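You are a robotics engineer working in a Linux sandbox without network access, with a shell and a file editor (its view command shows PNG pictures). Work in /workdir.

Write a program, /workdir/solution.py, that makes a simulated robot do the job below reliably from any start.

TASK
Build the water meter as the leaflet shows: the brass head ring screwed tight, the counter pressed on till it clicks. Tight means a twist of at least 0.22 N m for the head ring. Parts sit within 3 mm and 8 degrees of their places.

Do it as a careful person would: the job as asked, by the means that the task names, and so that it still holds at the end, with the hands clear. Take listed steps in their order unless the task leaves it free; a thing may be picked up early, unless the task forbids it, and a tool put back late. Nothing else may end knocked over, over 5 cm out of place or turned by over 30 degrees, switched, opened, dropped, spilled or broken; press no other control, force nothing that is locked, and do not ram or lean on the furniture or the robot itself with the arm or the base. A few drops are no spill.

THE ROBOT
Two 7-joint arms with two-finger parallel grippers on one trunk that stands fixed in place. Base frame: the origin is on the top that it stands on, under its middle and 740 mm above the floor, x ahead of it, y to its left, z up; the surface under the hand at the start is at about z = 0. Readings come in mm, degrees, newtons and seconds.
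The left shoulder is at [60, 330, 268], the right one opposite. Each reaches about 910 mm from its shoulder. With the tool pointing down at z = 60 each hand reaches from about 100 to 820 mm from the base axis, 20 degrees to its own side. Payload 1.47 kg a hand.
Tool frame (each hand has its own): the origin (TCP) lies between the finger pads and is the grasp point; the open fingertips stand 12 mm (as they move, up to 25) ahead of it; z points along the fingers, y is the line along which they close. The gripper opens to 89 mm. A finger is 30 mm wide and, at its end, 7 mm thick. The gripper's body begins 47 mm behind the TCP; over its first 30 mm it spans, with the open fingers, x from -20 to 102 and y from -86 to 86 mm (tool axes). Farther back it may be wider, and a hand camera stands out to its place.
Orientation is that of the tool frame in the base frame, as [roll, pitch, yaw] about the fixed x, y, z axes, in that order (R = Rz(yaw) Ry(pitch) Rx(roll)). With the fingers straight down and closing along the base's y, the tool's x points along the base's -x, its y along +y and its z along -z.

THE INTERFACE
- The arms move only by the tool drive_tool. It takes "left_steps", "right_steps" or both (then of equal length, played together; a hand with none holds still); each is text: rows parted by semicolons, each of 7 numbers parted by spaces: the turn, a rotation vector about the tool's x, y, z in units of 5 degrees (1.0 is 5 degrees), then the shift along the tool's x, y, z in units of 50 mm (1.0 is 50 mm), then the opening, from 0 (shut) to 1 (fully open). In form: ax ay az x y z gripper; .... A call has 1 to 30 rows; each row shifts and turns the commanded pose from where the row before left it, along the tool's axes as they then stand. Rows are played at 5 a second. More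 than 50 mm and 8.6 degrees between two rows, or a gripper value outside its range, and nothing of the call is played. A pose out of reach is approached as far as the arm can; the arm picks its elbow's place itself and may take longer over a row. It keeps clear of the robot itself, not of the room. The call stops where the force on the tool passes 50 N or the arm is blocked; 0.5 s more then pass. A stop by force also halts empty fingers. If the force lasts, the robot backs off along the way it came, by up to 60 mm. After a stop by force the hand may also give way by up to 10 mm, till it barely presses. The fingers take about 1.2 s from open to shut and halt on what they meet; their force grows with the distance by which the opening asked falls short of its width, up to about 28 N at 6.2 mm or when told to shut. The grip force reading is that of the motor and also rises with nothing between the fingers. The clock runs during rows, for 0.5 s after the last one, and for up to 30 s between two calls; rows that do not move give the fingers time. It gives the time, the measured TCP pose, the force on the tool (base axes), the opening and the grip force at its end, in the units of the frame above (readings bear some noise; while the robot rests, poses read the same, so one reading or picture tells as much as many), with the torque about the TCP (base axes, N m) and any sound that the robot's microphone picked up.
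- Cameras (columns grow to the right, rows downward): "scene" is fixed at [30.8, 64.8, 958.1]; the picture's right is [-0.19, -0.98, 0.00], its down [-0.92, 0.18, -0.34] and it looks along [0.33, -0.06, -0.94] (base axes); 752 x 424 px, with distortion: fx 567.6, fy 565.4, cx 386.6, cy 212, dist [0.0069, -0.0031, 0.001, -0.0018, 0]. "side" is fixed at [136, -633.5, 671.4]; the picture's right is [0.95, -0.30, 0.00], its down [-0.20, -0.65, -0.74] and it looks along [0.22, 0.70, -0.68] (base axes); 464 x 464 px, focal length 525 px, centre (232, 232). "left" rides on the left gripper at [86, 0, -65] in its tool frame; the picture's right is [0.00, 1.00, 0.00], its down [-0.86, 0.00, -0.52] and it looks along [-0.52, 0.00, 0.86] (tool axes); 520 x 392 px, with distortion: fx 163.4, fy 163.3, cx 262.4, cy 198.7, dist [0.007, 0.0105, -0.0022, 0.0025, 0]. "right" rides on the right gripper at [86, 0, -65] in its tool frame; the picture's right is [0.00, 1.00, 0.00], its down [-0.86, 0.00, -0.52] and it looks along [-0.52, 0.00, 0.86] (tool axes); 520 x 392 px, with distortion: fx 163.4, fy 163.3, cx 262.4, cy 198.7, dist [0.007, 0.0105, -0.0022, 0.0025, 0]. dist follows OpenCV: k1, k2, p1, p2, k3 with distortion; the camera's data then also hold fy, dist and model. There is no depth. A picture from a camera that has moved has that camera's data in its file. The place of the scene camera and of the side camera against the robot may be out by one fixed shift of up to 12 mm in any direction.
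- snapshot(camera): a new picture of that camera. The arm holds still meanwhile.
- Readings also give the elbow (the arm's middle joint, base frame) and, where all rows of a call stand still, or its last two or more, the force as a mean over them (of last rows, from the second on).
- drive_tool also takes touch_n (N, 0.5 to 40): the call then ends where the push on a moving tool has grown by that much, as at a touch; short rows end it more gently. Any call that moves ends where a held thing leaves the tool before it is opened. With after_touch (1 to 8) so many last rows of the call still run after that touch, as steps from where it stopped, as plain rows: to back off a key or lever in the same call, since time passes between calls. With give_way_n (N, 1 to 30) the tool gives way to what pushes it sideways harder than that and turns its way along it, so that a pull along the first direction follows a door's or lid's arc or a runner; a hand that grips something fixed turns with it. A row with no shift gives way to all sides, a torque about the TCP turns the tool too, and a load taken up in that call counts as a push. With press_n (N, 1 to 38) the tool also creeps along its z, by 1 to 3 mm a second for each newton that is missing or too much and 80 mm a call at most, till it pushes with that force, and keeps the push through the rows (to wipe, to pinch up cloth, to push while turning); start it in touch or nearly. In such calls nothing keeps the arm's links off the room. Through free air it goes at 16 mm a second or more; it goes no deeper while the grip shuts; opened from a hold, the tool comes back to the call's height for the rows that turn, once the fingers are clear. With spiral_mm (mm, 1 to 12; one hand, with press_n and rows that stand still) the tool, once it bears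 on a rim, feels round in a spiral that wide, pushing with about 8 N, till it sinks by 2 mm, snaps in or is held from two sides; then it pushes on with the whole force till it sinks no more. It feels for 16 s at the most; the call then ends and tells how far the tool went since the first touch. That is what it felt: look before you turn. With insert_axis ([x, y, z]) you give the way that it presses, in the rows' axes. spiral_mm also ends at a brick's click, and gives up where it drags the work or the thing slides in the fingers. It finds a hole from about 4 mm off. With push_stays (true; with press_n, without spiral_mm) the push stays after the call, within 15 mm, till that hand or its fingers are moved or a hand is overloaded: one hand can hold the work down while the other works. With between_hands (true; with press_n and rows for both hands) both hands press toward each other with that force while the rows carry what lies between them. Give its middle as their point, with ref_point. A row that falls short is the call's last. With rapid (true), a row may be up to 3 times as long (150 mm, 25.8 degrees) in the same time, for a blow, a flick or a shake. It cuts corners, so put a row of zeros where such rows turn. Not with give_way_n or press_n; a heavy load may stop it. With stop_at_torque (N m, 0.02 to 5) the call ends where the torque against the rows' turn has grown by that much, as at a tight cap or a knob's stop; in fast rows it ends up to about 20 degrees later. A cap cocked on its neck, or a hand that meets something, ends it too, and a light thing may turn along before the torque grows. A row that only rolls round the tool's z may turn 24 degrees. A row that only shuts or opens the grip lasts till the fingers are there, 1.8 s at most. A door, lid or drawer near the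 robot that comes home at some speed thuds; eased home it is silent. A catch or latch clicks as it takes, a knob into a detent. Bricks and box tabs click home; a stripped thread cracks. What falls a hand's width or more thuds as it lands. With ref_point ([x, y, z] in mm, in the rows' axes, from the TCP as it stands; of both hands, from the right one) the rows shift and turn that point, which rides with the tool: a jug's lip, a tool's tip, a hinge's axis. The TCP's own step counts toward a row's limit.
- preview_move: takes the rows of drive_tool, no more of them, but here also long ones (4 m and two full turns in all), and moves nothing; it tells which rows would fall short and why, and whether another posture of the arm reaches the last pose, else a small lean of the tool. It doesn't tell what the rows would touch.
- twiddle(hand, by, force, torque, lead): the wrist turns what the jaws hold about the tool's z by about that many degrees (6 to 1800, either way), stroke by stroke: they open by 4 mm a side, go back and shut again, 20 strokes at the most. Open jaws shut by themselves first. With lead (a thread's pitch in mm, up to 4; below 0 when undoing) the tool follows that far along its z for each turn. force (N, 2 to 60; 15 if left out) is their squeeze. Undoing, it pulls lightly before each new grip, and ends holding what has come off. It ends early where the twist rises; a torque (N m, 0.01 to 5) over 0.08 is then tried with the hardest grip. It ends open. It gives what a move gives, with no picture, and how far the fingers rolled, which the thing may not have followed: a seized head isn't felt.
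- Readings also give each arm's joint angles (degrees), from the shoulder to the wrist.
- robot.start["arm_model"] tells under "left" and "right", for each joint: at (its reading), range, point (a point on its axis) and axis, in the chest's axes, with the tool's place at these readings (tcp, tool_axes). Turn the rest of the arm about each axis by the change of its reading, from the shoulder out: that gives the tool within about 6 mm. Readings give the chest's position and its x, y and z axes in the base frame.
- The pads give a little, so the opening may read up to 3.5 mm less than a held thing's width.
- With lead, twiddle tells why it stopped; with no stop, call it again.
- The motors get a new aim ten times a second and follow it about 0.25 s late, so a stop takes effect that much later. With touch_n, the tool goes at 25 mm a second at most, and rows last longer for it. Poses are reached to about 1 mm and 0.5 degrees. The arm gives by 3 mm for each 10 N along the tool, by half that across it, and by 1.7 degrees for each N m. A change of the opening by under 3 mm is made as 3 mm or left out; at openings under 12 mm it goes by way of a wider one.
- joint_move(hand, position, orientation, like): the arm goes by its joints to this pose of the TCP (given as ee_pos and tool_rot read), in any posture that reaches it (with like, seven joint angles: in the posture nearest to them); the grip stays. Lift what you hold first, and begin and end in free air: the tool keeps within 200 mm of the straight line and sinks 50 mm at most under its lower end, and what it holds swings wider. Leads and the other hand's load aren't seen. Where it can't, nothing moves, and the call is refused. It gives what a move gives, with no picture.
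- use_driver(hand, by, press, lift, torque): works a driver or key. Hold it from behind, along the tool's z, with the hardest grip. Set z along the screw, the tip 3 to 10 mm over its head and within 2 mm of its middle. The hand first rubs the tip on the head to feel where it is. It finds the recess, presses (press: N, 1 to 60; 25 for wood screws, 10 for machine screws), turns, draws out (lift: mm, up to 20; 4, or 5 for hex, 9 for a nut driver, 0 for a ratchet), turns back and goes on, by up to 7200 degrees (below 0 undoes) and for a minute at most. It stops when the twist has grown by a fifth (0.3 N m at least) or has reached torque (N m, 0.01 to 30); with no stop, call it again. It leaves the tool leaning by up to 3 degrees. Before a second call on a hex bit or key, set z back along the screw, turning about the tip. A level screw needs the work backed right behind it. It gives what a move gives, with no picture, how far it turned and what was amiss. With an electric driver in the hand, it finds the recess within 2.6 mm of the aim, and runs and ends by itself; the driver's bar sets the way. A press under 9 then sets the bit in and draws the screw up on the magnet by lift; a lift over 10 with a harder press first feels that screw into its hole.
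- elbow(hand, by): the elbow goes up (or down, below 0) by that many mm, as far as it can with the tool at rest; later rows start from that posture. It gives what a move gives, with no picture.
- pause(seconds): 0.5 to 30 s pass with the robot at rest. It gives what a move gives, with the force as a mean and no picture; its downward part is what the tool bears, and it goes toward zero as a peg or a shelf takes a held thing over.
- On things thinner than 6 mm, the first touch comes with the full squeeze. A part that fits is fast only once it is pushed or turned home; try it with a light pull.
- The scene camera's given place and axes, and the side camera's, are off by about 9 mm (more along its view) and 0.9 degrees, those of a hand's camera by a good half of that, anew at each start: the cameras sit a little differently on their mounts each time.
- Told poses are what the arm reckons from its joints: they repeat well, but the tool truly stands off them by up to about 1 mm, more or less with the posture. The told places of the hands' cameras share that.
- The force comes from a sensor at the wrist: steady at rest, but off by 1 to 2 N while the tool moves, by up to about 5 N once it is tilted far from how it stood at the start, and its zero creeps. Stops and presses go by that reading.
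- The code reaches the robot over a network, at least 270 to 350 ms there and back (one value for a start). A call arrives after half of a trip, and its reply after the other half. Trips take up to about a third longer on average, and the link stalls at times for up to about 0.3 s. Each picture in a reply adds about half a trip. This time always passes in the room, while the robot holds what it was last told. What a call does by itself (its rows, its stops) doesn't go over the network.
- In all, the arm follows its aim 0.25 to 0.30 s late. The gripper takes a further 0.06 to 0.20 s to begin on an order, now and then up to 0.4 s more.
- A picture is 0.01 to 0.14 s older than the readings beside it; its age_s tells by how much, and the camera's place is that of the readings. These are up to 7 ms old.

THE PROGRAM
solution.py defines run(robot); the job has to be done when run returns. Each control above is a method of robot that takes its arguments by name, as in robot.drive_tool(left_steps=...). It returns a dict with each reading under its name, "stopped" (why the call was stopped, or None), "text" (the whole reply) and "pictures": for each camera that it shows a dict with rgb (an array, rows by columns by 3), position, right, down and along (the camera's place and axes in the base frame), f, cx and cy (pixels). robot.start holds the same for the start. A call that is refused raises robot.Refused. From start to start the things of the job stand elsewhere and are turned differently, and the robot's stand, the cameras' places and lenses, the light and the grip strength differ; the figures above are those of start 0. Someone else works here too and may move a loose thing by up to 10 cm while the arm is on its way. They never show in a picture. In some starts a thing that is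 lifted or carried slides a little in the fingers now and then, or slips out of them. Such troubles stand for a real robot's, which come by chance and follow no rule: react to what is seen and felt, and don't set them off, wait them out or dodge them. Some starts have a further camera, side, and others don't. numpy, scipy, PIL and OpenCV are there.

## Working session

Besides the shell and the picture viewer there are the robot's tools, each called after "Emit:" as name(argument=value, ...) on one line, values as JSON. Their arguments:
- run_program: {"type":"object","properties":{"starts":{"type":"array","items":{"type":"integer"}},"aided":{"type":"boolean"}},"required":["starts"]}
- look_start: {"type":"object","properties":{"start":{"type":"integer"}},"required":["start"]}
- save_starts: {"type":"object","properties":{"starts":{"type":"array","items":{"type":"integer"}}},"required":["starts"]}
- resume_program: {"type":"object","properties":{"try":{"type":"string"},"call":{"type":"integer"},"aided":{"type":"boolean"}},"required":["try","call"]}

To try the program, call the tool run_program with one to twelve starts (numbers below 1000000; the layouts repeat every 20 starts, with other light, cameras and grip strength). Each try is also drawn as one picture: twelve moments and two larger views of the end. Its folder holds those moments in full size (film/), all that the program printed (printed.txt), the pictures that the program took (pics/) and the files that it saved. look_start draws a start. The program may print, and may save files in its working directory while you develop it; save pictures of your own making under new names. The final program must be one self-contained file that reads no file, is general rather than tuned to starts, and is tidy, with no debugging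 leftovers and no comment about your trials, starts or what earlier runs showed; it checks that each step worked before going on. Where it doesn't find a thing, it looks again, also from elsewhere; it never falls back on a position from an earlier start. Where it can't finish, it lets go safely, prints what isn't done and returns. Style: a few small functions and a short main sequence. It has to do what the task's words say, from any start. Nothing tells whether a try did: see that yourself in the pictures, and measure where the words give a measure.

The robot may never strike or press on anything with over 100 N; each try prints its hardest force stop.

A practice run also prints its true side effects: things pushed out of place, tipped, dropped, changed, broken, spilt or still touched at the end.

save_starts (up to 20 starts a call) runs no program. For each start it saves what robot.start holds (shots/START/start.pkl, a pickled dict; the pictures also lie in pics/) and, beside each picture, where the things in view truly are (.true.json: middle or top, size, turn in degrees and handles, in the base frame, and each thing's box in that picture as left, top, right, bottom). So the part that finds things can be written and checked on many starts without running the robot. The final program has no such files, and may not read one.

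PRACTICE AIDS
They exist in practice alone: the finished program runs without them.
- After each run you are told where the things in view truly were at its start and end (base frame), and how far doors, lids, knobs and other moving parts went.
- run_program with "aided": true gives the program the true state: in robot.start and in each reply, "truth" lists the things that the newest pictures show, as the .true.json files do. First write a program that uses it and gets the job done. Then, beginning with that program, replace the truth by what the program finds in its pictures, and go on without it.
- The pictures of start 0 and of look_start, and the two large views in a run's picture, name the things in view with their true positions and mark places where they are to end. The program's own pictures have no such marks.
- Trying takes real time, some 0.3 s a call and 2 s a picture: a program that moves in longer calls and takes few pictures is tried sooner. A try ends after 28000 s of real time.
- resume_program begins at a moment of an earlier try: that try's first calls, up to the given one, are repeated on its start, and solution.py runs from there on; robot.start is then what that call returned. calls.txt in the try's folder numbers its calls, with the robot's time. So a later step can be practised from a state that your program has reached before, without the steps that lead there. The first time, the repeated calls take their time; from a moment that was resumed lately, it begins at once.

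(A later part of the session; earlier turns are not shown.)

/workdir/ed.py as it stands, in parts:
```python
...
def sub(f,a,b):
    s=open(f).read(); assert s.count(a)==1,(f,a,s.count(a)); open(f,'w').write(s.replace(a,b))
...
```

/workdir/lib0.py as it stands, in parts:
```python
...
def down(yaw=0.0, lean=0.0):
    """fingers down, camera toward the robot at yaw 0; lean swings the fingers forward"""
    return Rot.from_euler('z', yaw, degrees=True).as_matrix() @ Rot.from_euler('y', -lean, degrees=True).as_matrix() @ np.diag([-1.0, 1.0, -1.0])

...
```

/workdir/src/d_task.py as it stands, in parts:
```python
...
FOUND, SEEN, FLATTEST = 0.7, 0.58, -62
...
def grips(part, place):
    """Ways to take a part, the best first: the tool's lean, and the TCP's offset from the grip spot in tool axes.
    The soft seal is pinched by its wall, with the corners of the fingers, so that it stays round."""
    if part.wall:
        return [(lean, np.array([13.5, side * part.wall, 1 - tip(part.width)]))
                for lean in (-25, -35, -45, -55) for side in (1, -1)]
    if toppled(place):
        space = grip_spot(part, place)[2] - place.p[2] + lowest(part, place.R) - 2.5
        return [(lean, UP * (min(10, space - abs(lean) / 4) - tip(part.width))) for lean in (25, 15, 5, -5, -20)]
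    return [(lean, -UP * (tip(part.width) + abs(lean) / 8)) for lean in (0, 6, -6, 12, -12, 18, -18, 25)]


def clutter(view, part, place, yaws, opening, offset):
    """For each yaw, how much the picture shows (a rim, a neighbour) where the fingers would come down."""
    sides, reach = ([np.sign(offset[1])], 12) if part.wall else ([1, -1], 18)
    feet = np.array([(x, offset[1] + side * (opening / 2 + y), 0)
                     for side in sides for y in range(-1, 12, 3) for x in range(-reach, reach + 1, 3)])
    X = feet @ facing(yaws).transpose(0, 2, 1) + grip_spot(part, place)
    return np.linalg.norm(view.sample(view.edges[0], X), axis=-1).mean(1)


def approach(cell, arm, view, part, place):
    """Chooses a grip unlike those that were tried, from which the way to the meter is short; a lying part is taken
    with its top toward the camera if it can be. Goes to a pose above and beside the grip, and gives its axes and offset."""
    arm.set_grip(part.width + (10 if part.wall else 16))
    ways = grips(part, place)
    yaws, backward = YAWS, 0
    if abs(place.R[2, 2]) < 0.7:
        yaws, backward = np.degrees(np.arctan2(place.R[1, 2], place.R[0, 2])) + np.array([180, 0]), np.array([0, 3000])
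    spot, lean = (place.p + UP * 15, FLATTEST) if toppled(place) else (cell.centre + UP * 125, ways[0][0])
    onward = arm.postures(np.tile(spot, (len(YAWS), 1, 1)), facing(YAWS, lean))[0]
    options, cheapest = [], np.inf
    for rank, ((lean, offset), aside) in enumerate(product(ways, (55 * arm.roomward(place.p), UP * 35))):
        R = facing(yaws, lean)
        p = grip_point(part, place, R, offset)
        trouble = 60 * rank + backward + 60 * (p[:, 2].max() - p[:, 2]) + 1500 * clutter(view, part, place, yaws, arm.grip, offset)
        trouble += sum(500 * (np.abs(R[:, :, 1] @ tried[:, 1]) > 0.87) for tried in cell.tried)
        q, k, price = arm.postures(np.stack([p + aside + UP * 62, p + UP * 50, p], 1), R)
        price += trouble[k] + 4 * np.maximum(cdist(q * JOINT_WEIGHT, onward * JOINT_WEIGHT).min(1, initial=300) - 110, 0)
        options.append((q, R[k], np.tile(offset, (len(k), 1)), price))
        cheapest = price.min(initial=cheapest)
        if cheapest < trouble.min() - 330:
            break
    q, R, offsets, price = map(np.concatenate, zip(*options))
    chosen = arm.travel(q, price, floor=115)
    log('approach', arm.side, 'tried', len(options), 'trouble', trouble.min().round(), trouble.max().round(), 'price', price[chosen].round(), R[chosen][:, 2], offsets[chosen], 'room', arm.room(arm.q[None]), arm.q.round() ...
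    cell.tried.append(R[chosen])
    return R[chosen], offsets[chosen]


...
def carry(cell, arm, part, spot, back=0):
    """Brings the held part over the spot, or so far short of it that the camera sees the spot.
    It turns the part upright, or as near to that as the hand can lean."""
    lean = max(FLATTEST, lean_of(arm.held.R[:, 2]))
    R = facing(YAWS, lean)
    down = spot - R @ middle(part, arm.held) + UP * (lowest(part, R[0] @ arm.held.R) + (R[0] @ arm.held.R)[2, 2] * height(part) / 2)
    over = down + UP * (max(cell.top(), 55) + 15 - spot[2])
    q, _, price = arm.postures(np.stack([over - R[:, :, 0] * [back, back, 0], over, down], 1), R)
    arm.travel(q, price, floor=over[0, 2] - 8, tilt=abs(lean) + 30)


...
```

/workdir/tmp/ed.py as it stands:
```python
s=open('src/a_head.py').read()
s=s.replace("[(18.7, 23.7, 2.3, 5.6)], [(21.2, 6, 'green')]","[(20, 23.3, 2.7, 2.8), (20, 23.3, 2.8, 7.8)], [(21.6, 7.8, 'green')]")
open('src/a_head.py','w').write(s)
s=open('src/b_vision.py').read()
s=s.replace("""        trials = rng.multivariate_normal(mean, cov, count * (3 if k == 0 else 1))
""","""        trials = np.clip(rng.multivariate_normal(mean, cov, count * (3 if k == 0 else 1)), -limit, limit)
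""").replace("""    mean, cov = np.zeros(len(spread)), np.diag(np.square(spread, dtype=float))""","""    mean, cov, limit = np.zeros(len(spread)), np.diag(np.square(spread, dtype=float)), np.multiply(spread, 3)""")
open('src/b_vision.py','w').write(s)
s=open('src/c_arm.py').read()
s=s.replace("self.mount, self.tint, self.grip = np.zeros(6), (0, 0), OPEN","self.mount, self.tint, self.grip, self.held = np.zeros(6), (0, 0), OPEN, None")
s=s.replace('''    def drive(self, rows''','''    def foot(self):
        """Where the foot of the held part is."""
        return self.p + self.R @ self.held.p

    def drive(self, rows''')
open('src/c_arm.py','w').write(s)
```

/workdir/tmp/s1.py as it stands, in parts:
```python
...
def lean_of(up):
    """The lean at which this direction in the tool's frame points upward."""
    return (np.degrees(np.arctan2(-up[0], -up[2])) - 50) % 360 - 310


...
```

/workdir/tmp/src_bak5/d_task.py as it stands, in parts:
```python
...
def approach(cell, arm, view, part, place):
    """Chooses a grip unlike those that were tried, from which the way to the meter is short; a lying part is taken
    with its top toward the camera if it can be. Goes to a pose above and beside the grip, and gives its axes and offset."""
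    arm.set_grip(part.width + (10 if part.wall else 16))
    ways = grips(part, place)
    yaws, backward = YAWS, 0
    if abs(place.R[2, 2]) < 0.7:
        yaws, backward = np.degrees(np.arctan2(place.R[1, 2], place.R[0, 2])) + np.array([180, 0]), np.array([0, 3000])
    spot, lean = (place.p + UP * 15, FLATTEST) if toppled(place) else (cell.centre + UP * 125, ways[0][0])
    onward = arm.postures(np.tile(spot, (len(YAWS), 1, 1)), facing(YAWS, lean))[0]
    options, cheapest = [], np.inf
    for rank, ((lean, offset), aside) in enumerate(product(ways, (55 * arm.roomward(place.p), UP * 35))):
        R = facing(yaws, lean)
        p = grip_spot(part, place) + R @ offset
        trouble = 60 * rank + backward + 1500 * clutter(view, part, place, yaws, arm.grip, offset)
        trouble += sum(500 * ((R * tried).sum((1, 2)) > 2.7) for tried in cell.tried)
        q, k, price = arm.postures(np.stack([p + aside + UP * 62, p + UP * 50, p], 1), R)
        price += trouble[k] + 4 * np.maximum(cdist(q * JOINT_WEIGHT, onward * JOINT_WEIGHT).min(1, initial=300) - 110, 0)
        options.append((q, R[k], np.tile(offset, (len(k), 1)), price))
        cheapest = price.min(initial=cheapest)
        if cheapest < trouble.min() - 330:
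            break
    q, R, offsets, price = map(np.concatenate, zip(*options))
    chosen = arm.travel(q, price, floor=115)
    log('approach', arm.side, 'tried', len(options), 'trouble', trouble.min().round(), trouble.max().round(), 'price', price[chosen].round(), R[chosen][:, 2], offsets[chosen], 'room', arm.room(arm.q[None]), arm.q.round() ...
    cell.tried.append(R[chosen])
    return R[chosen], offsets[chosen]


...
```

```bash
cd /workdir && cat src/b_vision.py; cat build.sh; cat ed.py; cat x1.py; cat x7.py
```

```text
# ---------------------------------------------------------------- seeing

# Middle and spread of log brightness, log red/green, log blue/green and log local contrast, against the table.
COLOURS = {
    'brass': ((-0.3, 0.26, -0.85, 0), (0.9, 0.18, 0.35, 99)), 'plate': ((-0.65, -0.07, 0.12, 0), (0.35, 0.1, 0.12, 99)),
    'blue': ((-1.0, -0.58, 0.6, 0), (0.9, 0.45, 0.3, 99)), 'red': ((-1.5, 1.05, 0.1, 0), (0.9, 0.42, 0.4, 99)),
    'green': ((-0.6, -0.7, -0.46, 0), (0.8, 0.35, 0.17, 99)), 'teal': ((-0.85, -0.52, -0.05, 0), (0.7, 0.24, 0.13, 99)),
    'black': ((-1.35, 0, 0.03, 0), (0.5, 0.15, 0.15, 99)), 'white': ((0.4, 0, 0, 0), (0.4, 0.08, 0.09, 99)),
    'slots': ((-0.15, 0.03, -0.04, -2.3), (0.35, 0.07, 0.09, 0.9)), 'slate': ((-1.25, 0.01, 0.04, 0), (0.7, 0.06, 0.06, 99))}
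FINGER_EDGES = [((-11, 0.15, -2.4), (11, 0.15, -2.4)), ((-14.5, 0.15, -30), (-14.5, 0.15, -5)),
                ((15.5, 7.05, -4.5), (15.5, 7.05, -14)), ((15.2, 2.5, -3), (15.2, 5.5, -3))]
CAMERA_AT = np.array([86.0, 0.0, -65.0])
CAMERA_AXES = turned([0, -31.13, 0]) @ turned([0, 0, 90])


def likeness(tone, colour):
    mean, spread = np.float32(COLOURS[colour])
    return np.exp(-0.5 * np.square((tone - mean) / spread).sum(-1))


def log_colours(rgb):
    red, green, blue = np.moveaxis(np.log(np.maximum(rgb, 0) + 4), -1, 0)
    return np.stack([green, red - green, blue - green], -1)


def grey_point(pictures):
    """A camera's colour cast: the commonest tint in its pictures is the table's."""
    tints = np.vstack([log_colours(cv2.resize(np.float32(p['rgb'][:230]), (100, 50), interpolation=cv2.INTER_AREA))
                       .reshape(-1, 3)[:, 1:] for p in pictures])
    tint = np.zeros(2)
    for reach in (0.3, 0.15, 0.1, 0.07, 0.05, 0.04, 0.04, 0.04):
        tint = np.median(tints[np.linalg.norm(tints - tint, axis=1) < reach], 0)
    return tint


class View:
    """A hand camera's picture, straightened, with its edge directions and colours."""

    def __init__(self, picture, opening, mount=np.zeros(6), tint=(0, 0)):
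        told = np.array([picture['right'], picture['down'], picture['along']]).T
        self.eye, self.R = picture['position'] + told @ mount[:3], told @ turned(mount[3:])
        self.tool = told @ CAMERA_AXES.T
        self.tcp, self.opening = picture['position'] - self.tool @ CAMERA_AT, opening
        K = np.array([[picture['f'], 0, picture['cx'] - 0.5], [0, picture.get('fy', picture['f']), picture['cy'] - 0.5],
                      [0, 0, 1]])
        self.K = K * [[2], [2], [1]]
        size = tuple(2 * n for n in picture['rgb'].shape[1::-1])
        maps = cv2.initUndistortRectifyMap(K, np.array(picture.get('dist', [0] * 5), float), None, self.K, size, cv2.CV_32FC1)
        rgb = cv2.remap(np.float32(picture['rgb']), *maps, cv2.INTER_CUBIC, borderMode=cv2.BORDER_REPLICATE)
        rgb = cv2.GaussianBlur(rgb, (0, 0), 1)
        self.rgb = rgb  #DBG
        gx, gy = cv2.Scharr(rgb, -1, 1, 0), cv2.Scharr(rgb, -1, 0, 1)
        energy = (gx * gx + gy * gy).sum(2)
        usual = cv2.GaussianBlur(energy, (0, 0), 6) + 6 * np.median(energy[::4, ::4])
        edges = np.dstack([(gx * gx - gy * gy).sum(2) / usual, (2 * gx * gy).sum(2) / usual])
        self.edges = [cv2.GaussianBlur(edges, (0, 0), 3) * 2, edges]
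        tone = log_colours(rgb)
        tone -= np.float32([np.median(tone[:460:4, ::4, 0]), *tint])
        detail = np.square(tone[..., 0] - cv2.GaussianBlur(tone[..., 0], (0, 0), 3))
        self.tone = np.dstack([tone, np.log(cv2.GaussianBlur(detail, (0, 0), 3) + 1e-5) / 2])
        self.free = self.without_hand(cv2.remap(np.ones(picture['rgb'].shape[:2], np.float32), *maps, cv2.INTER_NEAREST))

    def without_hand(self, free):
        """Clears the mask where the hand is in the way."""
        y, z = self.opening / 2, tip(self.opening)
        blade = [(x, *yz) for x in (-15, 15.5) for yz in ((y, z - 2.5), (y + 7, z - 2.5), (y, z - 40), (y + 9, z - 40))]
        link = [(x, *yz) for x in (-15, 12) for yz in ((y + 4, z - 20), (y + 12, z - 20), (y, z - 50), (y + 18, z - 42),
                                                       (52, -70), (5, -70))]
        palm = [(25, y, z) for z in (-47, -90) for y in (-45, 45)]
        for shape in (blade, link, np.multiply(blade, [1, -1, 1]), np.multiply(link, [1, -1, 1]), palm):
            cv2.fillConvexPoly(free, cv2.convexHull(np.int32(self.project(shape @ self.tool.T + self.tcp))), 0)
        return cv2.erode(free, np.ones((7, 7)))

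    def project(self, X):
        P = np.float32(X - self.eye) @ np.float32(self.K @ self.R.T).T
        return P[..., :2] / np.maximum(P[..., 2:], 1)

    def placed(self, held):
        """Where a thing stands that has this place in the tool's frame."""
        return Place(self.tcp + self.tool @ held.p, self.tool @ held.R)

    def sample(self, image, X):
        return cv2.remap(image, self.project(X), None, cv2.INTER_LINEAR)

    def match(self, X, T, sharp=True):
        """How strongly the picture has edges through the points X that run along T."""
        uv = self.project(X)
        du, dv = np.moveaxis(self.project(X + T) - uv, -1, 0)
        field = cv2.remap(self.edges[sharp], uv, None, cv2.INTER_LINEAR)
        return ((dv * dv - du * du) * field[..., 0] - 2 * du * dv * field[..., 1]) / (du * du + dv * dv + 1e-6)


def climb(score, spread, count=200, rounds=12):
    """Cross-entropy search for the parameters that score best, on blurred edges first."""
    mean, cov, limit = np.zeros(len(spread)), np.diag(np.square(spread, dtype=float)), np.multiply(spread, 3)
    for k in range(rounds):
        trials = np.clip(rng.multivariate_normal(mean, cov, count * (3 if k == 0 else 1)), -limit, limit)
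        best = trials[np.argsort(-score(trials, k > 3))[:count // 10]]
        mean, cov = best.mean(0), 0.75 * np.cov(best.T) + 0.25 * cov
    return mean


def line(a, b, step=1.5):
    """Points and their directions."""
    X = np.linspace(a, b, max(6, int(np.linalg.norm(np.subtract(b, a)) / step)))
    return np.c_[X, np.tile((X[1] - X[0]) / np.linalg.norm(X[1] - X[0]), (len(X), 1))]


def circle(r, z, step=1.5):
    a = np.linspace(0, 2 * np.pi, max(8, int(2 * np.pi * r / step)), endpoint=False)
    return np.c_[r * np.cos(a), r * np.sin(a), 0 * a + z, -np.sin(a), np.cos(a), 0 * a]


def rims(part):
    """Points all round a part."""
    return np.vstack([circle(r, z, 6) for r, z in brims(part)])[:, :3]


def find_mount(view):
    """How the camera sits on the hand (shift and turn in its own axes), from the fingers in its picture."""
    E = np.vstack([line(a, b) for a, b in FINGER_EDGES]) + [0, view.opening / 2, tip(view.opening), 0, 0, 0]
    E = np.vstack([E, E * [1, -1, 1, 1, -1, 1]])
    X, T = (E[:, :3] - CAMERA_AT) @ CAMERA_AXES, E[:, 3:] @ CAMERA_AXES

    def score(mounts, sharp):
        back = turned(mounts[:, 3:]) @ view.R.T
        return (view.match((X - mounts[:, None, :3]) @ back + view.eye, T @ back, sharp).mean(1)
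                - 0.1 * np.square(mounts[:, 3:]).sum(1))
    return climb(score, [4, 4, 6, 0.3, 0.3, 0.3], 300, 20)


def outline(part, eye):
    """Edge points, directions and weights of a part as seen from `eye`; creases weigh less than silhouettes."""
    pieces = []
    for inner, outer, low, high in part.tubes:
        openings = [(inner * (eye[2] > high), high, -1), (part.hollow * (eye[2] < low == 0), low, -1)]
        for r, z, facing in ((outer, high, eye[2] > high), (outer, low, eye[2] < low), *openings):
            C = circle(r, z)[:999 if r else 0]
            pieces.append(np.c_[C, np.where(facing * ((eye - C[:, :3])[:, :2] * C[:, :2]).sum(1) > 0, 0.4, 1)])
        if np.hypot(*eye[:2]) > 1.5 * outer and high - low > 3:
            for a in np.arctan2(eye[1], eye[0]) + np.array([-1, 1]) * np.arccos(outer / np.hypot(*eye[:2])):
                L = line(*[(outer * np.cos(a), outer * np.sin(a), z) for z in (low + 1, high - 1)], 2.5)
                pieces.append(np.c_[L, np.ones(len(L))])
    for k in range(part.vanes):
        corners = np.array([(8, 0, 2), (12.4, 0, 2), (12.4, 0, 23), (7, 0, 23)]) @ turned(UP * 360 * k / part.vanes)
        L = np.vstack([line(a, b) for a, b in zip(corners, corners[1:])])
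        pieces.append(np.c_[L, np.full(len(L), 0.4)])
    return np.vstack(pieces)


def in_sight(view, X, things):
    """Which points are in the picture and hidden neither by the hand nor by the (part, place) things."""
    rays = view.eye - X
    rays = X[:, None] + (rays / np.linalg.norm(rays, axis=1)[:, None])[:, None] * np.arange(1, 90)[:, None]
    seen = view.sample(view.free, X[None])[0] > 0.5
    for part, place in things:
        local = (rays - place.p) @ place.R
        r, z = np.hypot(local[..., 0], local[..., 1]), local[..., 2]
        for inner, outer, low, high in part.tubes:
            bore = 1.02 * inner * ((view.eye - place.p) @ place.R[:, 2] > high)
            seen &= ~((r >= bore) & (r < outer - 0.3) & (z > low + 0.3) & (z < high - 0.3)).any(1)
    return seen


def scorer(view, part, place, others):
    """A function that tells how well the part's edges and colours fit the picture at many places near this one."""
    def visible(points):
        return points[in_sight(view, points[:, :3] @ place.R.T + place.p, [(part, place), *others])]
    E = visible(outline(part, (view.eye - place.p) @ place.R))
    spots = [(visible(circle(r, z, 4))[:, :3], colour) for r, z, colour in part.colours]
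    spots = [(S, colour) for S, colour in spots if len(S) > 2]

    def score(p, R, sharp, colour_weight):
        if len(E) < 20 or not spots:
            return np.zeros(len(p))
        Rt = R.transpose(0, 2, 1)
        edge = view.match(E[:, :3] @ Rt + p[:, None], E[:, 3:6] @ Rt, sharp) @ E[:, 6] / (E[:, 6].sum() + 8)
        hues = [likeness(view.sample(view.tone, S @ Rt + p[:, None]), colour).mean(1) for S, colour in spots]
        return (edge + (0.4 if sharp else 1)) * np.exp(colour_weight * np.log(np.add(hues, 0.02)).mean(0))
    return score


def fit(views, part, place, spread, others=(), axes=np.eye(3), colour_weight=0.3, pivot=None):
    """The best place near this one; `spread` says how far it may shift along and turn about the axes.
    Colour leads the way and counts in the score, but the edges alone settle the place."""
    scores = [scorer(view, part, place, others) for view in views]
    hub = place.R[:, 2] * (part.tubes[0][2] + height(part)) / 2 if pivot is None else pivot - place.p

    def moved(steps):
        turn = turned(steps[:, 3:5] @ axes[:, :2].T)
        return (place.p + hub + steps[:, :3] @ axes.T - turn @ hub,
                turn @ place.R @ turned(steps[:, 5:] * UP))

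    def score(steps, sharp, weight):
        return np.mean([s(*moved(steps), sharp, weight) for s in scores], 0)
    step = climb(lambda steps, sharp: score(steps, sharp, colour_weight - 0.3 * sharp), [*spread, 20 * bool(part.vanes)])
    p, R = moved(step[None])
    return Place(p[0], R[0], score(step[None], True, colour_weight)[0])


def candidates(view, part, level=3.0, count=6):
    """Spots at this level where the part's colours lie as they should."""
    grid = np.stack(np.meshgrid(np.arange(-90, 560, 2.5), np.arange(-690, 690, 2.5), [level]), -1)[:, :, 0]
    distance = np.hypot(*np.ogrid[-55:56:2.5, -55:56:2.5])
    total = 1
    for r, z, colour in part.colours:
        ring = np.exp(-0.5 * np.square((distance - r) / 2))
        hue = likeness(view.sample(view.tone, grid + UP * z), colour) * view.sample(view.free, grid + UP * z)
        total = total * np.maximum(cv2.filter2D(hue, -1, ring / ring.sum()), 0) ** (1 / len(part.colours))
    peaks = (total == maximum_filter(total, 11)) & (total > 0.1)
    return list(grid[peaks][np.argsort(-total[peaks])[:count]])


def ranked(places):
    return sorted(places, key=lambda place: -place.score)


def best(places):
    return max(places, key=lambda place: place.score, default=Place(np.zeros(3)))


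def restings(views, part, spot, others):
    """Fits of a part that rests at the spot, the best first: upright or, if it may have toppled, in any way,
    and also on the meter's plate."""
    if not part.lies:
        return [fit(views, part, Place(spot * [1, 1, 0] + UP * 3), [5, 5, 0, 0, 0], others, colour_weight=0.7)]
    ways = [(0, 0), (180 * (not part.wall), 0), *product([part.lies], range(0, 360, 30))]
    levels, found = [3] + [PLATE for _, meter in others if np.hypot(*(spot - meter.p)[:2]) < 110], []
    for level, R in product(levels, Rot.from_euler('yz', ways, degrees=True).as_matrix()):
        start = Place((spot - R[:, 2] * height(part) / 2) * [1, 1, 0] + UP * (level + lowest(part, R)), R)
        found.append(fit(views, part, start, [*(4.5 - 3 * np.abs(R[2])), 6, 6], others, R, colour_weight=0.7))
    return ranked(found)


def refined(views, part, place, others):
    """Follows the fit to where the part lies, also if it leans on something."""
    for _ in range(3):
        place = best([place, fit(views, part, place, [2, 2, 2, 7, 7], others, place.R, colour_weight=0.7)])
    return place


def openness(views, part, place):
    """How much shading the pictures show in the mouth of a cup; its closed foot would look plain."""
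    ticks = np.linspace(-0.55, 0.55, 12) * part.tubes[0][0]
    X = np.stack(np.meshgrid(ticks, ticks, [height(part)]), -1)[:, :, 0] @ place.R.T + place.p
    total = 0
    for view in views:
        ray = view.eye - X[6, 6]
        shading = cv2.resize(view.sample(view.tone, X)[..., 0], (3, 3), interpolation=cv2.INTER_AREA).std()
        total += max(0, ray @ place.R[:, 2] / np.linalg.norm(ray)) ** 2 * (min(shading, 0.08) - 0.04)
    return total


def sightings(view, part, others=(), hints=()):
    """Places where the part may be in this picture; one that lies on its side is a mere blob of its colour."""
    spots, found = [*hints, *candidates(view, part, count=3 if part.lies else 6)], []
    if part.lies > 45:
        spots += candidates(view, part._replace(colours=[(6, 14, part.colours[0][2])]))
    for k, spot in enumerate(spots):
        if all(np.linalg.norm(spot - earlier) > 6 for earlier in spots[len(hints):k]):
            place = restings([view], part, spot, others)[0]
            shown = view.sample(view.free, rims(part)[None] @ place.R.T + place.p).mean()
            found.append(place._replace(score=place.score * shown ** 2))
    return found
#!/bin/bash
# build.sh [final]
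cd /workdir
if [ "$1" = final ]; then cat src/a_head.py src/b_vision.py src/c_arm.py src/d_task.py | grep -v '#DBG' > solution.py
else cat src/a_head.py src/b_vision.py src/c_arm.py src/d_task.py dbg.py src/e_debug.py $1 > solution.py; fi
python -m py_compile solution.py && wc -l solution.py
V,A,T,H='src/b_vision.py','src/c_arm.py','src/d_task.py','src/a_head.py'
def sub(f,a,b):
    s=open(f).read(); assert s.count(a)==1,(f,a,s.count(a)); open(f,'w').write(s.replace(a,b))
def swap(f,first,nxt,new):
    s=open(f).read(); assert s.count(first)==1,(first,s.count(first)); i=s.index(first); j=s.index(nxt,i+1) if nxt else len(s)
    open(f,'w').write(s[:i]+new+s[j:])
def run(robot):
    cell = restore(robot, STATE)
    cell.handled = True
    persist(cell, build)
# scene maker: lets each part fall beside the meter once
real_insert, DROPPED = insert, set()
def insert(cell, arm, part):
    if part.name in DROPPED: return real_insert(cell, arm, part)
    DROPPED.add(part.name)
    r = np.random.default_rng(int(cell.centre[0]) + len(cell.built))
    carry(cell, arm, part, cell.centre + UP * part.seat, back=r.uniform(25, 65))
    log('SCENE drop', part.name, (arm.foot() - cell.centre).round())
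    cell.places[part.name], arm.held = Place(arm.foot() * [1, 1, 0], score=1), None
    arm.set_grip(part.width + 10); arm.rest(); arm.rest()
    truly(arm, part, 'dropped')
    raise Slipped('SCENE')
```

```bash
cd /workdir && cp -r src tmp/src_bak6 && cat lg.sh res.py && ./lg.sh 081_start13 "build counter" 70 | cut -c1-220 | tail -70
```

```text
#!/bin/bash
# lg.sh RUN FROMPATTERN NLINES [exclude]
grep -v -E "${4:-survey|mount|down}" runs/$1/log.txt | sed -E 's/ +/ /g; s/ F \[[^]]*\]//; s/stopped in row [0-9]+ \((left|right) hand\): //' | cut -c1-170 | awk -v p="$2" '$0~p{f=1} f' | head -$3
# res.py RUN TAG INDEX extra.py  -> builds solution.py with STATE, prints the call to resume from
import sys,glob,pickle,re,subprocess
run,tag,idx,extra=sys.argv[1:5]
f=sorted(glob.glob(f'runs/{run}/state_{tag}_{idx}_*.pkl'))[int(sys.argv[5]) if len(sys.argv)>5 else 0]; st=pickle.load(open(f,'rb'))
open('tmp/extra.py','w').write(f'STATE = pickle.loads({pickle.dumps(st)!r})\n'+open(extra).read())
subprocess.run(['./build.sh','tmp/extra.py'])
for l in open(f'runs/{run}/calls.txt'):
    if re.search(rf"\b{st['clock']:.1f}\b",l[:40]): print(st['clock'],l[:120].rstrip())
== mark build counter 2100.8
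v150 find counter q 2.00 p [ 305.4 -323.2 3. ] t 0 err [-1.6 -0.2 -1.8] tt 0
approach right tried 1 trouble 286.0 1124.0 price -164.0 [-0. 0. -1.] [ -0. -0. -23.55] room [86.88] [ 42. -38. -32. 168. -26. 48. 53.] 50.0
v152 level counter q 2.42 p [ 306. -323.7 4.9] t 0 err [-1. -0.7 0.1] tt 0 [2.56 2.47] 1.02
v153 level counter q 2.24 p [ 306.2 -323.7 5.6] t 0 err [-0.8 -0.7 0.8] tt 0 [2.47 2.41 2.14] 1.04
== mark grip counter 2125.5
 posture [ 15. -2. -15. -1. -9. 2. 7.] 0.0
SCENE drop counter [-24. -19. 98.]
 true dropped ([68.0, -244.0, 21.0], [-9.0, 52.0], 87) tcp [264.2 -28.6 134.5] w 52.8 0.1
STUCK SCENE
== mark build counter 2149.1
v154 seated counter q 0.03 p [290.8 -6.1 73.7] t 0 err [222.8 237.9 64.9] tt 87
v155 find counter q 1.41 p [ 64.1 -254.3 21.8] t 91 err [-12.4 -1.7 0.6] tt 87
v155 find counter q 0.89 p [ 45. -274.6 21. ] t 88 err [-31.7 -22.1 0.5] tt 87
v155 find counter q 0.45 p [245.7 -24.2 38.2] t 86 err [180.1 207.9 18.1] tt 87
v156 find counter q 1.19 p [ 75.3 -252.4 23.1] t 89 err [-2.9 -1.8 2.4] tt 88
v158 rests counter q 1.33 p [ 56.3 -237.8 22.6] t 92 err [-1.3 -0.2 1.3] tt 88 3 [ 0.85 -0.52 -0.03]
STUCK a place is out of reach
== mark build counter 2273.6
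refused [ 73. -45. 44. 162. 12. 93. -30.] [27.28] True
v159 seated counter q 0.02 p [285.1 -6.1 74.3] t 0 err [216.1 237.9 65.5] tt 90
v160 find counter q 1.41 p [ 57.4 -240.8 20. ] t 90 err [-0.8 -2.5 -1. ] tt 90
v162 rests counter q 1.30 p [ 57.3 -239.8 21.9] t 90 err [-0.9 -1.4 0.9] tt 90 3 [ 0.89 -0.46 0. ]
STUCK a place is out of reach
== mark build counter 2316.9
v163 seated counter q 0.02 p [285.1 -6.1 75.1] t 0 err [216.1 237.9 66.3] tt 90
v164 find counter q 1.27 p [ 57. -241. 20.1] t 90 err [-1.1 -2.5 -0.9] tt 90
v166 rests counter q 1.28 p [ 57.3 -239.8 21.9] t 90 err [-0.8 -1.2 0.9] tt 90 3 [ 0.9 -0.44 0. ]
STUCK a place is out of reach
== mark build counter 2442.6
v167 seated counter q 0.02 p [286.5 -11.4 73.6] t 0 err [217.5 232.6 64.8] tt 90
v168 find counter q 1.47 p [ 57.2 -241. 20.1] t 90 err [-0.9 -2.4 -0.9] tt 90
v170 rests counter q 1.32 p [ 57.3 -240. 21.8] t 90 err [-0.8 -1.4 0.8] tt 90 3 [ 0.9 -0.44 -0. ]
STUCK a place is out of reach
== mark build counter 2483.8
v171 seated counter q 0.02 p [285.1 -6.1 75.3] t 0 err [216.1 237.9 66.5] tt 90
v172 find counter q 1.42 p [ 57.3 -241.1 20. ] t 90 err [-0.8 -2.5 -1. ] tt 90
v174 rests counter q 1.28 p [ 57.3 -239.9 22.1] t 90 err [-0.7 -1.3 1.1] tt 90 3 [ 0.9 -0.44 0. ]
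STUCK a place is out of reach
== mark build counter 2524.1
v175 seated counter q 0.02 p [286.6 -11.4 72.7] t 0 err [217.6 232.6 63.9] tt 90
v176 find counter q 1.39 p [ 57.2 -241.3 20. ] t 90 err [-0.8 -2.8 -1. ] tt 90
v178 rests counter q 1.32 p [ 57.2 -239.9 21.9] t 90 err [-0.8 -1.2 1. ] tt 90 3 [ 0.9 -0.44 0.01]
STUCK a place is out of reach
== mark build counter 2565.3
v179 seated counter q 0.02 p [285.1 -12.1 73.4] t 0 err [216.1 231.9 64.6] tt 90
v180 find counter q 1.15 p [ 56.9 -240.8 20. ] t 90 err [-1.1 -2.3 -1. ] tt 90
v182 rests counter q 1.25 p [ 57.3 -239.8 21.8] t 90 err [-0.8 -1.2 0.9] tt 90 3 [ 0.9 -0.45 0. ]
STUCK a place is out of reach
== mark build counter 2692.9
v183 seated counter q 0.02 p [288.6 -11.9 73. ] t 0 err [219.6 232.1 64.2] tt 90
v184 find counter q 1.19 p [ 57.2 -240.5 20.1] t 90 err [-0.9 -2. -0.9] tt 90
v186 rests counter q 1.27 p [ 57.2 -239.8 21.8] t 90 err [-0.9 -1.1 0.8] tt 90 3 [ 0.9 -0.44 -0. ]
STUCK a place is out of reach
== mark build counter 2731.7
v187 seated counter q 0.02 p [287.1 -11.5 75.5] t 0 err [218.1 232.5 66.7] tt 90
v188 find counter q 1.22 p [ 57. -241. 20.2] t 90 err [-1.1 -2.4 -0.9] tt 90
v190 rests counter q 1.31 p [ 57.2 -239.9 22. ] t 90 err [-0.9 -1.2 0.9] tt 90 3 [ 0.9 -0.44 -0.01]
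STUCK a place is out of reach
== mark build counter 2771.2
v191 seated counter q 0.02 p [288.3 -11.6 72. ] t 0 err [219.3 232.4 63.2] tt 90
v192 find counter q 1.22 p [ 57.3 -240.7 20. ] t 90 err [-0.8 -2.2 -1. ] tt 90
v194 rests counter q 1.25 p [ 57.5 -239.8 21.8] t 90 err [-0.5 -1.2 0.8] tt 90 3 [ 0.9 -0.44 0. ]
STUCK a place is out of reach
== mark build counter 2809.6
v195 seated counter q 0.02 p [285.1 -6.1 74.4] t 0 err [216.1 237.9 65.6] tt 90
v196 find counter q 1.20 p [ 57.1 -241.2 19.9] t 90 err [-1. -2.7 -1. ] tt 90
v198 rests counter q 1.31 p [ 57.4 -240. 22. ] t 90 err [-0.7 -1.3 1. ] tt 90 3 [ 0.9 -0.44 0. ]
STUCK a place is out of reach
```

```bash
cd /workdir && cat src/e_debug.py dbg.py | head -120; ls; ls runs 2>/dev/null | tail -5
```

```text
import pickle, time
np.set_printoptions(suppress=True, precision=2, linewidth=200)
TRUTH, SHOTS, CLOCK = {}, [], [0]
def log(*a):
    with open('log.txt', 'a') as f: print(*a, file=f)
def note_reply(arm):
    r = arm.reply; CLOCK[0] = r.get('clock')
    ex = {k: r[k] for k in ('stopped', 'heard', 'fingers rolled', 'strokes') if r.get(k)}
    if r.get('truth'): note_truth(r)
    if ex: log('   *', r.get('clock'), arm.side, arm.p.round(1), 'w', arm.width, 'F', r[arm.side + '_ft_force'], str(ex).replace('the force on the tool changed by as much as was asked', 'touch').split('; the commanded')[0].replace("{'stopped': ", '')[:200])
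def note_truth(reply):
    TRUTH.clear(); TRUTH.update({t['name']: t for t in reply.get('truth', [])})
def note_picture(arm, picture):
    SHOTS.append(dict(pic=picture, w=arm.width, mount=arm.mount, tint=arm.tint, truth=dict(TRUTH), side=arm.side, aim=arm.aim))
    pickle.dump(SHOTS[-1], open(f'v{len(SHOTS):03d}.pkl', 'wb')); SHOTS[-1] = None
def compare(tag, part, place, views=(), *extra, model=None):
    t = TRUTH.get('water meter body' if part is BODY else part.name)
    mid = place.p + place.R[:, 2] * (22 if part is BODY else height(part) / 2)
    txt = f"err {(mid - t['centre']).round(1)} tt {t['tilt']}" if t else ''
    log(f'v{len(SHOTS):03d} {tag:7s}{part.name[:9]:10s} q {place.score:.2f} p {place.p.round(1)} t {np.degrees(np.arccos(np.clip(place.R[2, 2], -1, 1))):.0f}', txt, *extra)
    for i, v in enumerate(views):
        cv2.imwrite(f'o{len(SHOTS):03d}_{tag}{i}.jpg', overlay(v, model or part, place, half=90, zoom=1.5))
def mark(tag, cell, part):
    log('== mark', tag, part.name, CLOCK[0])
    state = dict(clock=CLOCK[0], front=cell.front, bare=cell.bare, centre=cell.centre, built=len(cell.built), places={k: tuple(v) for k, v in cell.places.items()},
                 arms=[(a.mount, a.tint, a.grip, a.held and tuple(a.held), a.aim) for a in cell.arms], q=[a.q for a in cell.arms])
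    pickle.dump(state, open(f'state_{tag}_{[p.name for p in STEPS].index(part.name)}_{CLOCK[0]:.0f}.pkl', 'wb'))
def restore(robot, state):
    cell = Cell(robot); cell.half_width = 840; cell.front, cell.centre = state['front'], state['centre']
    cell.built = ([BODY] + STEPS)[:state['built']]; cell.places = {k: Place(*v) for k, v in state['places'].items()}
    cell.bare = state.get('bare', np.array([250, 150, 3.]))
    for a, (mount, tint, grip, held, aim) in zip(cell.arms, state['arms']):
        a.mount, a.tint, a.grip, a.held, a.aim = mount, tint, grip, held and Place(*held), aim
    return cell
def truly(arm, part, tag=''):
    arm.picture(); t = TRUTH.get(part.name)
    log('   true', tag, t and (t['centre'], t['foot_top_z'], t['tilt']), 'tcp', arm.p.round(1), 'w', arm.width, arm.reply[arm.side + '_gripper_force'])
def go_on(cell):
    going = True
    while going and cell.todo():
        going = persist(cell, build)
    persist(cell, withdraw)
def overlay(v, part, place, others=(), half=60, zoom=2, gamma=.6):
    E = outline(part, (v.eye - place.p) @ place.R); X = E[:, :3] @ place.R.T + place.p
    X = X[in_sight(v, X, [(part, place), *others])]
    im = (255 * (np.clip(v.rgb, 0, 255) / 255) ** gamma).astype(np.uint8)[..., ::-1].copy()
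    cv2.drawContours(im, cv2.findContours(np.uint8(v.free), cv2.RETR_LIST, cv2.CHAIN_APPROX_SIMPLE)[0], -1, (0, 255, 0), 1)
    c = np.clip(v.project(place.p + place.R[:, 2] * height(part) / 2), 0, [1039, 783]).astype(int)
    im = cv2.copyMakeBorder(im, half, half, half, half, 0)[c[1]:c[1] + 2 * half, c[0]:c[0] + 2 * half]
    im = cv2.resize(im, None, fx=zoom, fy=zoom, interpolation=cv2.INTER_CUBIC)
    for u, w in (v.project(X) - c + half + 0.5) * zoom - 0.5: im[int(np.clip(round(w), 0, len(im) - 1)), int(np.clip(round(u), 0, len(im) - 1))] = (255, 0, 255)
    cv2.putText(im, f'{part.name[:6]} {place.score:.1f} {place.p.round().astype(int)}', (2, 12), 0, .4, (0, 255, 255), 1)
    return im
__pycache__
build.sh
c.sh
data.py
dbg.py
e1.py
ed.py
exp.py
kin.py
lab.py
lg.sh
lib0.py
m.py
mont.py
motion.py
off.py
pics
plan.py
pm.py
res.py
runs
shots
show.sh
sm.py
solution.py
src
start0
surv.py
t1.py
t2.py
t3.py
t4.py
t5.py
t6.py
t7.py
t8.py
t9.py
ta.py
tb.py
tc.py
td.py
te.py
tf.py
tg.py
th.py
ti.py
tj.py
tk.py
tl.py
tm.py
tmp
tn.py
to.py
tp.py
tq.py
tr.py
ts.py
tt.py
tu.py
tv.py
tw.py
ua.py
ub.py
uc.py
ud.py
ue.py
uf.py
ug.py
uh.py
ui.py
uj.py
uk.py
ul.py
um.py
un.py
vis0.py
vis1.py
x.py
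x1.py
x2.py
x3.py
x4.py
x5.py
x6.py
x7.py
080_start1
081_start10
081_start13
081_start17
081_start6
```

```bash
cd /workdir && cat > e1.py <<'EOF'
from ed import *
sub(T,"for lean in (25, 15, 5, -5, -20)]","for lean in (25, 15, 5, -5, -20, -35, -50)]")
sub(T,"lean = max(FLATTEST, lean_of(arm.held.R[:, 2]))","lean = np.clip(lean_of(arm.held.R[:, 2]), FLATTEST, 28)")
sub(T,'''def clutter(view, part, place, yaws, opening, offset):
    """For each yaw, how much the picture shows (a rim, a neighbour) where the fingers would come down."""
    sides, reach = ([np.sign(offset[1])], 12) if part.wall else ([1, -1], 18)
    feet = np.array([(x, offset[1] + side * (opening / 2 + y), 0)
                     for side in sides for y in range(-1, 12, 3) for x in range(-reach, reach + 1, 3)])
''','''def outer_fingers(offset):
    """The sides on which a finger comes down outside the part."""
    return [np.sign(offset[1])] if offset[1] else [1, -1]


def clutter(view, part, place, yaws, opening, offset):
    """For each yaw, how much the picture shows (a rim, a neighbour) where the fingers would come down."""
    reach = 12 if part.wall else 18
    feet = np.array([(x, offset[1] + side * (opening / 2 + y), 0)
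                     for side in outer_fingers(offset) for y in range(-1, 12, 3) for x in range(-reach, reach + 1, 3)])
''')
sub(T,'''        trouble = 60 * rank + backward + 60 * (p[:, 2].max() - p[:, 2]) + 1500 * clutter(view, part, place, yaws, arm.grip, offset)
        trouble += sum(500 * (np.abs(R[:, :, 1] @ tried[:, 1]) > 0.87) for tried in cell.tried)
''','''        trouble = 60 * rank + backward + 1500 * clutter(view, part, place, yaws, arm.grip, offset)
        trouble += np.minimum(60 * (p[:, 2].max() - p[:, 2]), 400)
        trouble += sum(500 * (outer_fingers(offset)[0] * R[:, :, 1] @ side > 0.87) for side in cell.tried)
''')
sub(T,"    cell.tried.append(R[chosen])\n","    cell.tried += [side * R[chosen, :, 1] for side in outer_fingers(offsets[chosen])]\n")
EOF
python e1.py && ./lg.sh 081_start6 "build sealing" 60 | cut -c1-200; python res.py 081_start6 build 4 x1.py 1
```

```text
== mark build sealing ring 955.7
v075 find sealing r q 1.90 p [ 34.9 -214.5 3. ] t 0 err [0.9 4.5 2.9] tt 0
approach right tried 2 trouble 426.0 743.0 price 47.0 [-0.21 -0.37 -0.91] [ 13.5 21.7 -23.53] room [55.86] [165. -90. -77. 160. -53. 96. -92.] 29.0
v077 level sealing r q 2.57 p [ 32. -217.7 0.7] t 0 err [-2. 1.3 0.6] tt 0 [2.54 2.56] 0.98
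v078 level sealing r q 2.29 p [ 32.1 -217.7 1.7] t 0 err [-1.9 1.3 1.6] tt 0 [2.53 2.54 2.17] 1.0
== mark grip sealing ring 997.2
 posture [ -3. 13. -4. 1. 7. -11. -5.] 1.0
SCENE drop sealing ring [ 55. -10. 98.]
 true dropped ([252.0, -62.0, 30.0], [9.0, 51.0], 35) tcp [257.2 -37.8 129.9] w 14.0 0.1
STUCK SCENE
== mark build sealing ring 1018.9
v080 seated sealing r q 0.08 p [203.1 -52.7 48.5] t 0 err [-48.9 9.3 22.4] tt 35
v080 caught sealing r q 0.11 p [204.8 -46.9 57.7] t 33 err [-46. 13.3 31. ] tt 35
v081 find sealing r q 1.39 p [250.3 -58.1 26.2] t 36 err [-1. 1.7 -0.6] tt 35
v084 rests sealing r q 1.17 p [250. -57.9 26.4] t 35 err [-1.3 2. -0.4] tt 35 4 [ 0.18 -0.54 0.82]
approach right tried 1 trouble 1130.0 3103.0 price 680.0 [-0.4 0.14 -0.91] [ 13.5 21.7 -23.53] room [86.66] [ -43. -27. 73. 140. 44. 76. -158.] 30.0
v086 level sealing r q 1.55 p [250.6 -57.9 26.3] t 35 err [-0.6 1.9 -0.5] tt 35 [1.72 1.35] 1.01
 * 1106.4 right [258. -42.3 69.1] w 14.0 "touch
 * 1109.0 right [258.2 -41.8 69.1] w 14.0 "touch
STUCK the fingers met something on the way to the sealing ring
== mark build sealing ring 1112.4
v088 seated sealing r q 0.06 p [200.1 -48.6 41.4] t 0 err [-50.9 13.4 15.3] tt 34
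v088 caught sealing r q 0.10 p [204.6 -47.4 61.9] t 37 err [-46.9 16.9 35. ] tt 34
v089 find sealing r q 1.30 p [250.9 -58.3 25.2] t 35 err [ 0.7 1.6 -1.6] tt 34
v091 rests sealing r q 1.04 p [249.5 -57.8 26.2] t 35 err [-0.7 2.2 -0.5] tt 34 3 [ 0.2 -0.53 0.82]
approach right tried 1 trouble 1326.0 3919.0 price 876.0 [-0.37 -0.21 -0.91] [ 13.5 21.7 -23.53] room [110.36] [ 125. -13. -79. 136. -5. 71. -158.] 13.0
v093 level sealing r q 1.62 p [249.7 -57.6 26.4] t 35 err [-0.5 2.4 -0.3] tt 34 [1.42 1.4 ] 1.0
 * 1186.5 right [239.4 -45.9 85. ] w 14.0 "touch
 * 1189.2 right [239.9 -45.4 84.9] w 14.0 "touch
 * 1191.9 right [239.5 -45.3 84.3] w 14.0 "touch
STUCK the fingers met something on the way to the sealing ring
== mark build sealing ring 1195.1
v095 seated sealing r q 0.14 p [203.9 -49.1 48.5] t 0 err [-47.1 12.9 22.4] tt 34
v095 caught sealing r q 0.20 p [203.7 -48.7 57.4] t 18 err [-47.4 12.1 31.2] tt 34
v096 find sealing r q 1.48 p [250.4 -58.2 25.8] t 33 err [-0.2 1.8 -0.9] tt 34
v099 rests sealing r q 1.12 p [249.4 -58.1 25.8] t 34 err [-0.9 1.8 -1. ] tt 34 4 [ 0.18 -0.54 0.82]
approach right tried 3 trouble 1353.0 4231.0 price 918.0 [-0.21 0.37 -0.91] [ 13.5 -21.7 -23.53] room [95.59] [ 65. -32. -36. 165. 11. 40. -95.] 15.0
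v101 level sealing r q 1.55 p [250.5 -57.7 27.8] t 34 err [0.2 2.2 1. ] tt 34 [1.77 1.29] 1.01
 * 1352.4 right [231.7 -69.1 86.9] w 13.7 "touch
 * 1355.1 right [231.4 -69. 86.8] w 13.7 "touch
STUCK the fingers met something on the way to the sealing ring
== mark build sealing ring 1358.3
v103 seated sealing r q 0.08 p [200.1 -48.8 42.4] t 0 err [-50.9 13.2 16.3] tt 34
v103 caught sealing r q 0.04 p [199.4 -48.5 57.7] t 35 err [-49.3 13.5 30.9] tt 34
v104 find sealing r q 1.97 p [249.7 -59.1 24.8] t 20 err [-0.6 1.7 -1.5] tt 34
v106 rests sealing r q 1.30 p [249.5 -58.1 26.1] t 34 err [-0.8 1.8 -0.7] tt 34 3 [ 0.18 -0.53 0.83]
approach right tried 1 trouble 1395.0 3344.0 price 945.0 [-0.4 0.14 -0.91] [ 13.5 21.7 -23.53] room [125.66] [ 58. -8. -23. 143. 20. 60. -136.] 11.0
v108 level sealing r q 1.55 p [250.4 -57.6 26.4] t 34 err [ 0.1 2.3 -0.3] tt 34 [1.71 1.35] 1.02
 * 1424.1 right [257.2 -40.9 69.9] w 13.7 "touch
 * 1426.8 right [257.2 -40.7 69.8] w 14.0 "touch
STUCK the fingers met something on the way to the sealing ring
== mark build sealing ring 1430.2
v110 seated sealing r q 0.07 p [200.2 -48.7 41.1] t 0 err [-50.8 13.3 15. ] tt 34
v110 caught sealing r q 0.14 p [200.7 -47.9 57.9] t 28 err [-50.1 12.3 31.3] tt 34
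v111 find sealing r q 1.50 p [250.5 -57.8 25.2] t 34 err [ 0.3 2.2 -1.6] tt 34
v114 rests sealing r q 1.19 p [249.2 -57.6 26.1] t 33 err [-1.3 2.3 -0.6] tt 34 4 [ 0.12 -0.53 0.84]
approach right tried 1 trouble 1510.0 4442.0 price 1146.0 [-0.21 -0.37 -0.91] [ 13.5 21.7 -23.53] room [94.47] [-24. -14. 74. 138. 8. 71. 162.] 19.0
v116 level sealing r q 1.45 p [249.5 -57.9 25.1] t 33 err [-1. 2.1 -1.6] tt 34 [1.47 1.38] 1.08
 * 1507.2 right [231.8 -53.1 84. ] w 13.7 "touch
 * 1509.9 right [232. -53.4 84. ] w 13.7 "touch
1298 solution.py
1112.4 606 1112.4 s drive_tool
```

Emit:
resume_program(try="081_start6", call=606, aided=true)

```text
start 6: the program ran to its end; ended at 1651 s after 260 calls; force stops 0; side effects: none; picture: runs/082_start6/film.png
truly, at the start (base frame, mm): water meter body middle [200.0, -50.0, 22.0], turned -172.0 degrees; strainer basket middle [38.0, 195.0, 17.0], turned -140.0 degrees; measuring chamber middle [302.0, 303.0, 26.0], turned 110.0 degrees; impeller middle [231.0, 215.0, 29.0], turned 13.0 degrees; chamber cover middle [337.0, 213.0, 18.0], turned -166.0 degrees; sealing ring middle [34.0, -219.0, 4.0], turned -31.0 degrees; head ring middle [321.0, -209.0, 22.0], turned -88.0 degrees; counter middle [217.0, -174.0, 17.0], turned 136.0 degrees; water meter leaflet middle [572.0, 12.0, 133.0], turned -89.0 degrees; meter insert tray middle [295.0, 206.0, 6.0], turned -83.0 degrees; meter head tray middle [278.0, -260.0, 6.0], turned -88.0 degrees
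truly, at the end (base frame, mm): water meter body middle [200.0, -50.0, 22.0], turned -172.0 degrees; strainer basket middle [200.0, -50.0, 37.0], turned -62.0 degrees; measuring chamber middle [200.0, -51.0, 42.0], turned -7.0 degrees; impeller middle [200.0, -51.0, 50.0], turned -40.0 degrees; chamber cover middle [200.0, -52.0, 70.0], turned -127.0 degrees; sealing ring middle [201.0, -50.0, 48.0], turned -96.0 degrees; head ring middle [321.0, -209.0, 22.0], turned -88.0 degrees; counter middle [217.0, -174.0, 17.0], turned 136.0 degrees; meter head tray middle [278.0, -260.0, 6.0], turned -88.0 degrees; meter insert tray middle [295.0, 206.0, 6.0], turned -83.0 degrees; water meter leaflet middle [572.0, 12.0, 133.0], turned -89.0 degrees
Setback: the fingers met something on the way to the sealing ring.
Setback: the fingers met something on the way to the sealing ring.
Setback: the fingers met something on the way to the sealing ring.
Setback: the fingers met something on the way to the sealing ring.
```

```bash
cd /workdir && ./lg.sh 082_start6 "build sealing" 90 "survey|mount|down|seated|caught|find" | cut -c1-200; python res.py 081_start13 build 6 x1.py 1
```

```text
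== mark build sealing ring 1112.4
v004 rests sealing r q 1.13 p [249.3 -57.7 25.9] t 33 err [-1.2 2.2 -0.9] tt 34 4 [ 0.12 -0.53 0.84]
approach right tried 1 trouble 635.0 2414.0 price 275.0 [-0.21 -0.37 -0.91] [ 13.5 21.7 -23.53] room [95.08] [-24. -14. 75. 137. 8. 71. 163.] 9.0
v006 level sealing r q 1.59 p [249.6 -58. 25.6] t 33 err [-0.9 1.9 -1.2] tt 34 [1.57 1.47] 1.0
 * 1175.0 right [231.3 -53.6 98.9] w 14.0 "touch
 * 1177.6 right [232.1 -53. 98.4] w 14.0 "touch
STUCK the fingers met something on the way to the sealing ring
== mark build sealing ring 1180.6
v011 rests sealing r q 1.05 p [249.4 -57.7 26. ] t 34 err [-0.9 2.2 -0.7] tt 34 3 [ 0.19 -0.53 0.83]
approach right tried 1 trouble 1325.0 2586.0 price 919.0 [-0.37 -0.21 -0.91] [ 13.5 21.7 -23.53] room [97.35] [ -51. 19. 98. 135. -10. 72. -153.] 14.0
v013 level sealing r q 1.50 p [250.3 -57.6 24.9] t 34 err [ 0.1 2.3 -1.9] tt 34 [1.26 1.23] 1.02
 * 1249.2 right [239.9 -45.3 85.8] w 14.0 "touch
 * 1252.0 right [240.1 -45.2 84.6] w 14.0 "touch
 * 1254.8 right [240.8 -44.6 84.1] w 14.0 "touch
 * 1257.6 right [240.8 -44.8 84. ] w 14.0 "touch
STUCK the fingers met something on the way to the sealing ring
== mark build sealing ring 1260.7
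v019 rests sealing r q 1.15 p [249.8 -58.2 26.1] t 35 err [-0.4 1.8 -0.7] tt 34 4 [ 0.21 -0.53 0.82]
approach right tried 3 trouble 1039.0 2868.0 price 672.0 [-0.32 0.27 -0.91] [ 13.5 -21.7 -23.53] room [89.7] [-121. 21. 151. 158. 18. 50. -120.] 26.0
v021 level sealing r q 1.62 p [250.1 -58.2 26.7] t 35 err [-0.1 1.8 -0.1] tt 34 [1.8 1.44] 1.0
 * 1346.0 right [234.5 -74.7 65.1] w 13.7 "touch
 * 1348.7 right [234.9 -74.2 65.3] w 13.7 "touch
 * 1351.3 right [235.3 -74.2 65.3] w 13.7 "touch
STUCK the fingers met something on the way to the sealing ring
== mark build sealing ring 1354.7
v027 rests sealing r q 1.13 p [249. -58.7 24.8] t 35 err [-1.2 1.2 -2. ] tt 34 4 [ 0.19 -0.54 0.82]
approach right tried 3 trouble 1250.0 2859.0 price 996.0 [-0.21 0.37 -0.91] [ 13.5 -21.7 -23.53] room [53.19] [-117. 31. 146. 166. 13. 40. -97.] 15.0
v029 level sealing r q 1.56 p [250.3 -58. 26.2] t 35 err [ 0.1 1.9 -0.6] tt 34 [1.71 1.34] 1.0
 * 1509.5 right [231.7 -68.5 86.4] w 13.7 "touch
 * 1512.1 right [232.2 -68.5 86.3] w 13.7 "touch
 * 1514.8 right [232.4 -68.6 85.9] w 13.7 "touch
 * 1517.5 right [232.2 -68.9 86. ] w 14.0 "touch
STUCK the fingers met something on the way to the sealing ring
== mark build sealing ring 1520.6
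v035 rests sealing r q 1.23 p [249.5 -58.1 25.7] t 33 err [-0.9 1.9 -1. ] tt 34 4 [ 0.13 -0.53 0.84]
approach right tried 1 trouble 1298.0 2505.0 price 848.0 [-0.42 0. -0.91] [ 13.5 21.7 -23.53] room [126.41] [-110. 5. 148. 139. 14. 66. -149.] 14.0
v037 level sealing r q 1.50 p [250.4 -57.9 25.7] t 33 err [-0.1 2. -1. ] tt 34 [1.61 1.43] 1.04
 * 1596.5 right [249.1 -41. 69.5] w 13.7 "touch
v038 level sealing r q 1.36 p [250.4 -58. 26.2] t 33 err [ 0.9 3. -1.5] tt 31 [1.6 1.41 1.16] 1.04
== mark grip sealing ring 1603.9
v039 same sealing r q 1.70 p [236.1 -41.5 98.7] t 0 err [-0.9 0.5 0.6] tt 9
v039 slid sealing r q 1.89 p [240.8 -42.9 92. ] t 9 err [ 3.2 -1.1 -6.2] tt 9
v039 meter body q 1.25 p [197.9 -48.1 0. ] t 0 err [-2.1 1.9 0. ] tt 0
== mark lower sealing ring 1627.9
 * 1631.1 right [189.1 -28.9 99.3] w 3.6 "touch
 hang 1.3
 true release ([198.0, -49.0, 71.0], [62.0, 80.0], 9) tcp [189.1 -29.1 98.9] w 3.6 25.8
== mark fasten sealing ring 1650.7
1298 solution.py
2149.1 1061 2149.1 s drive_tool
```

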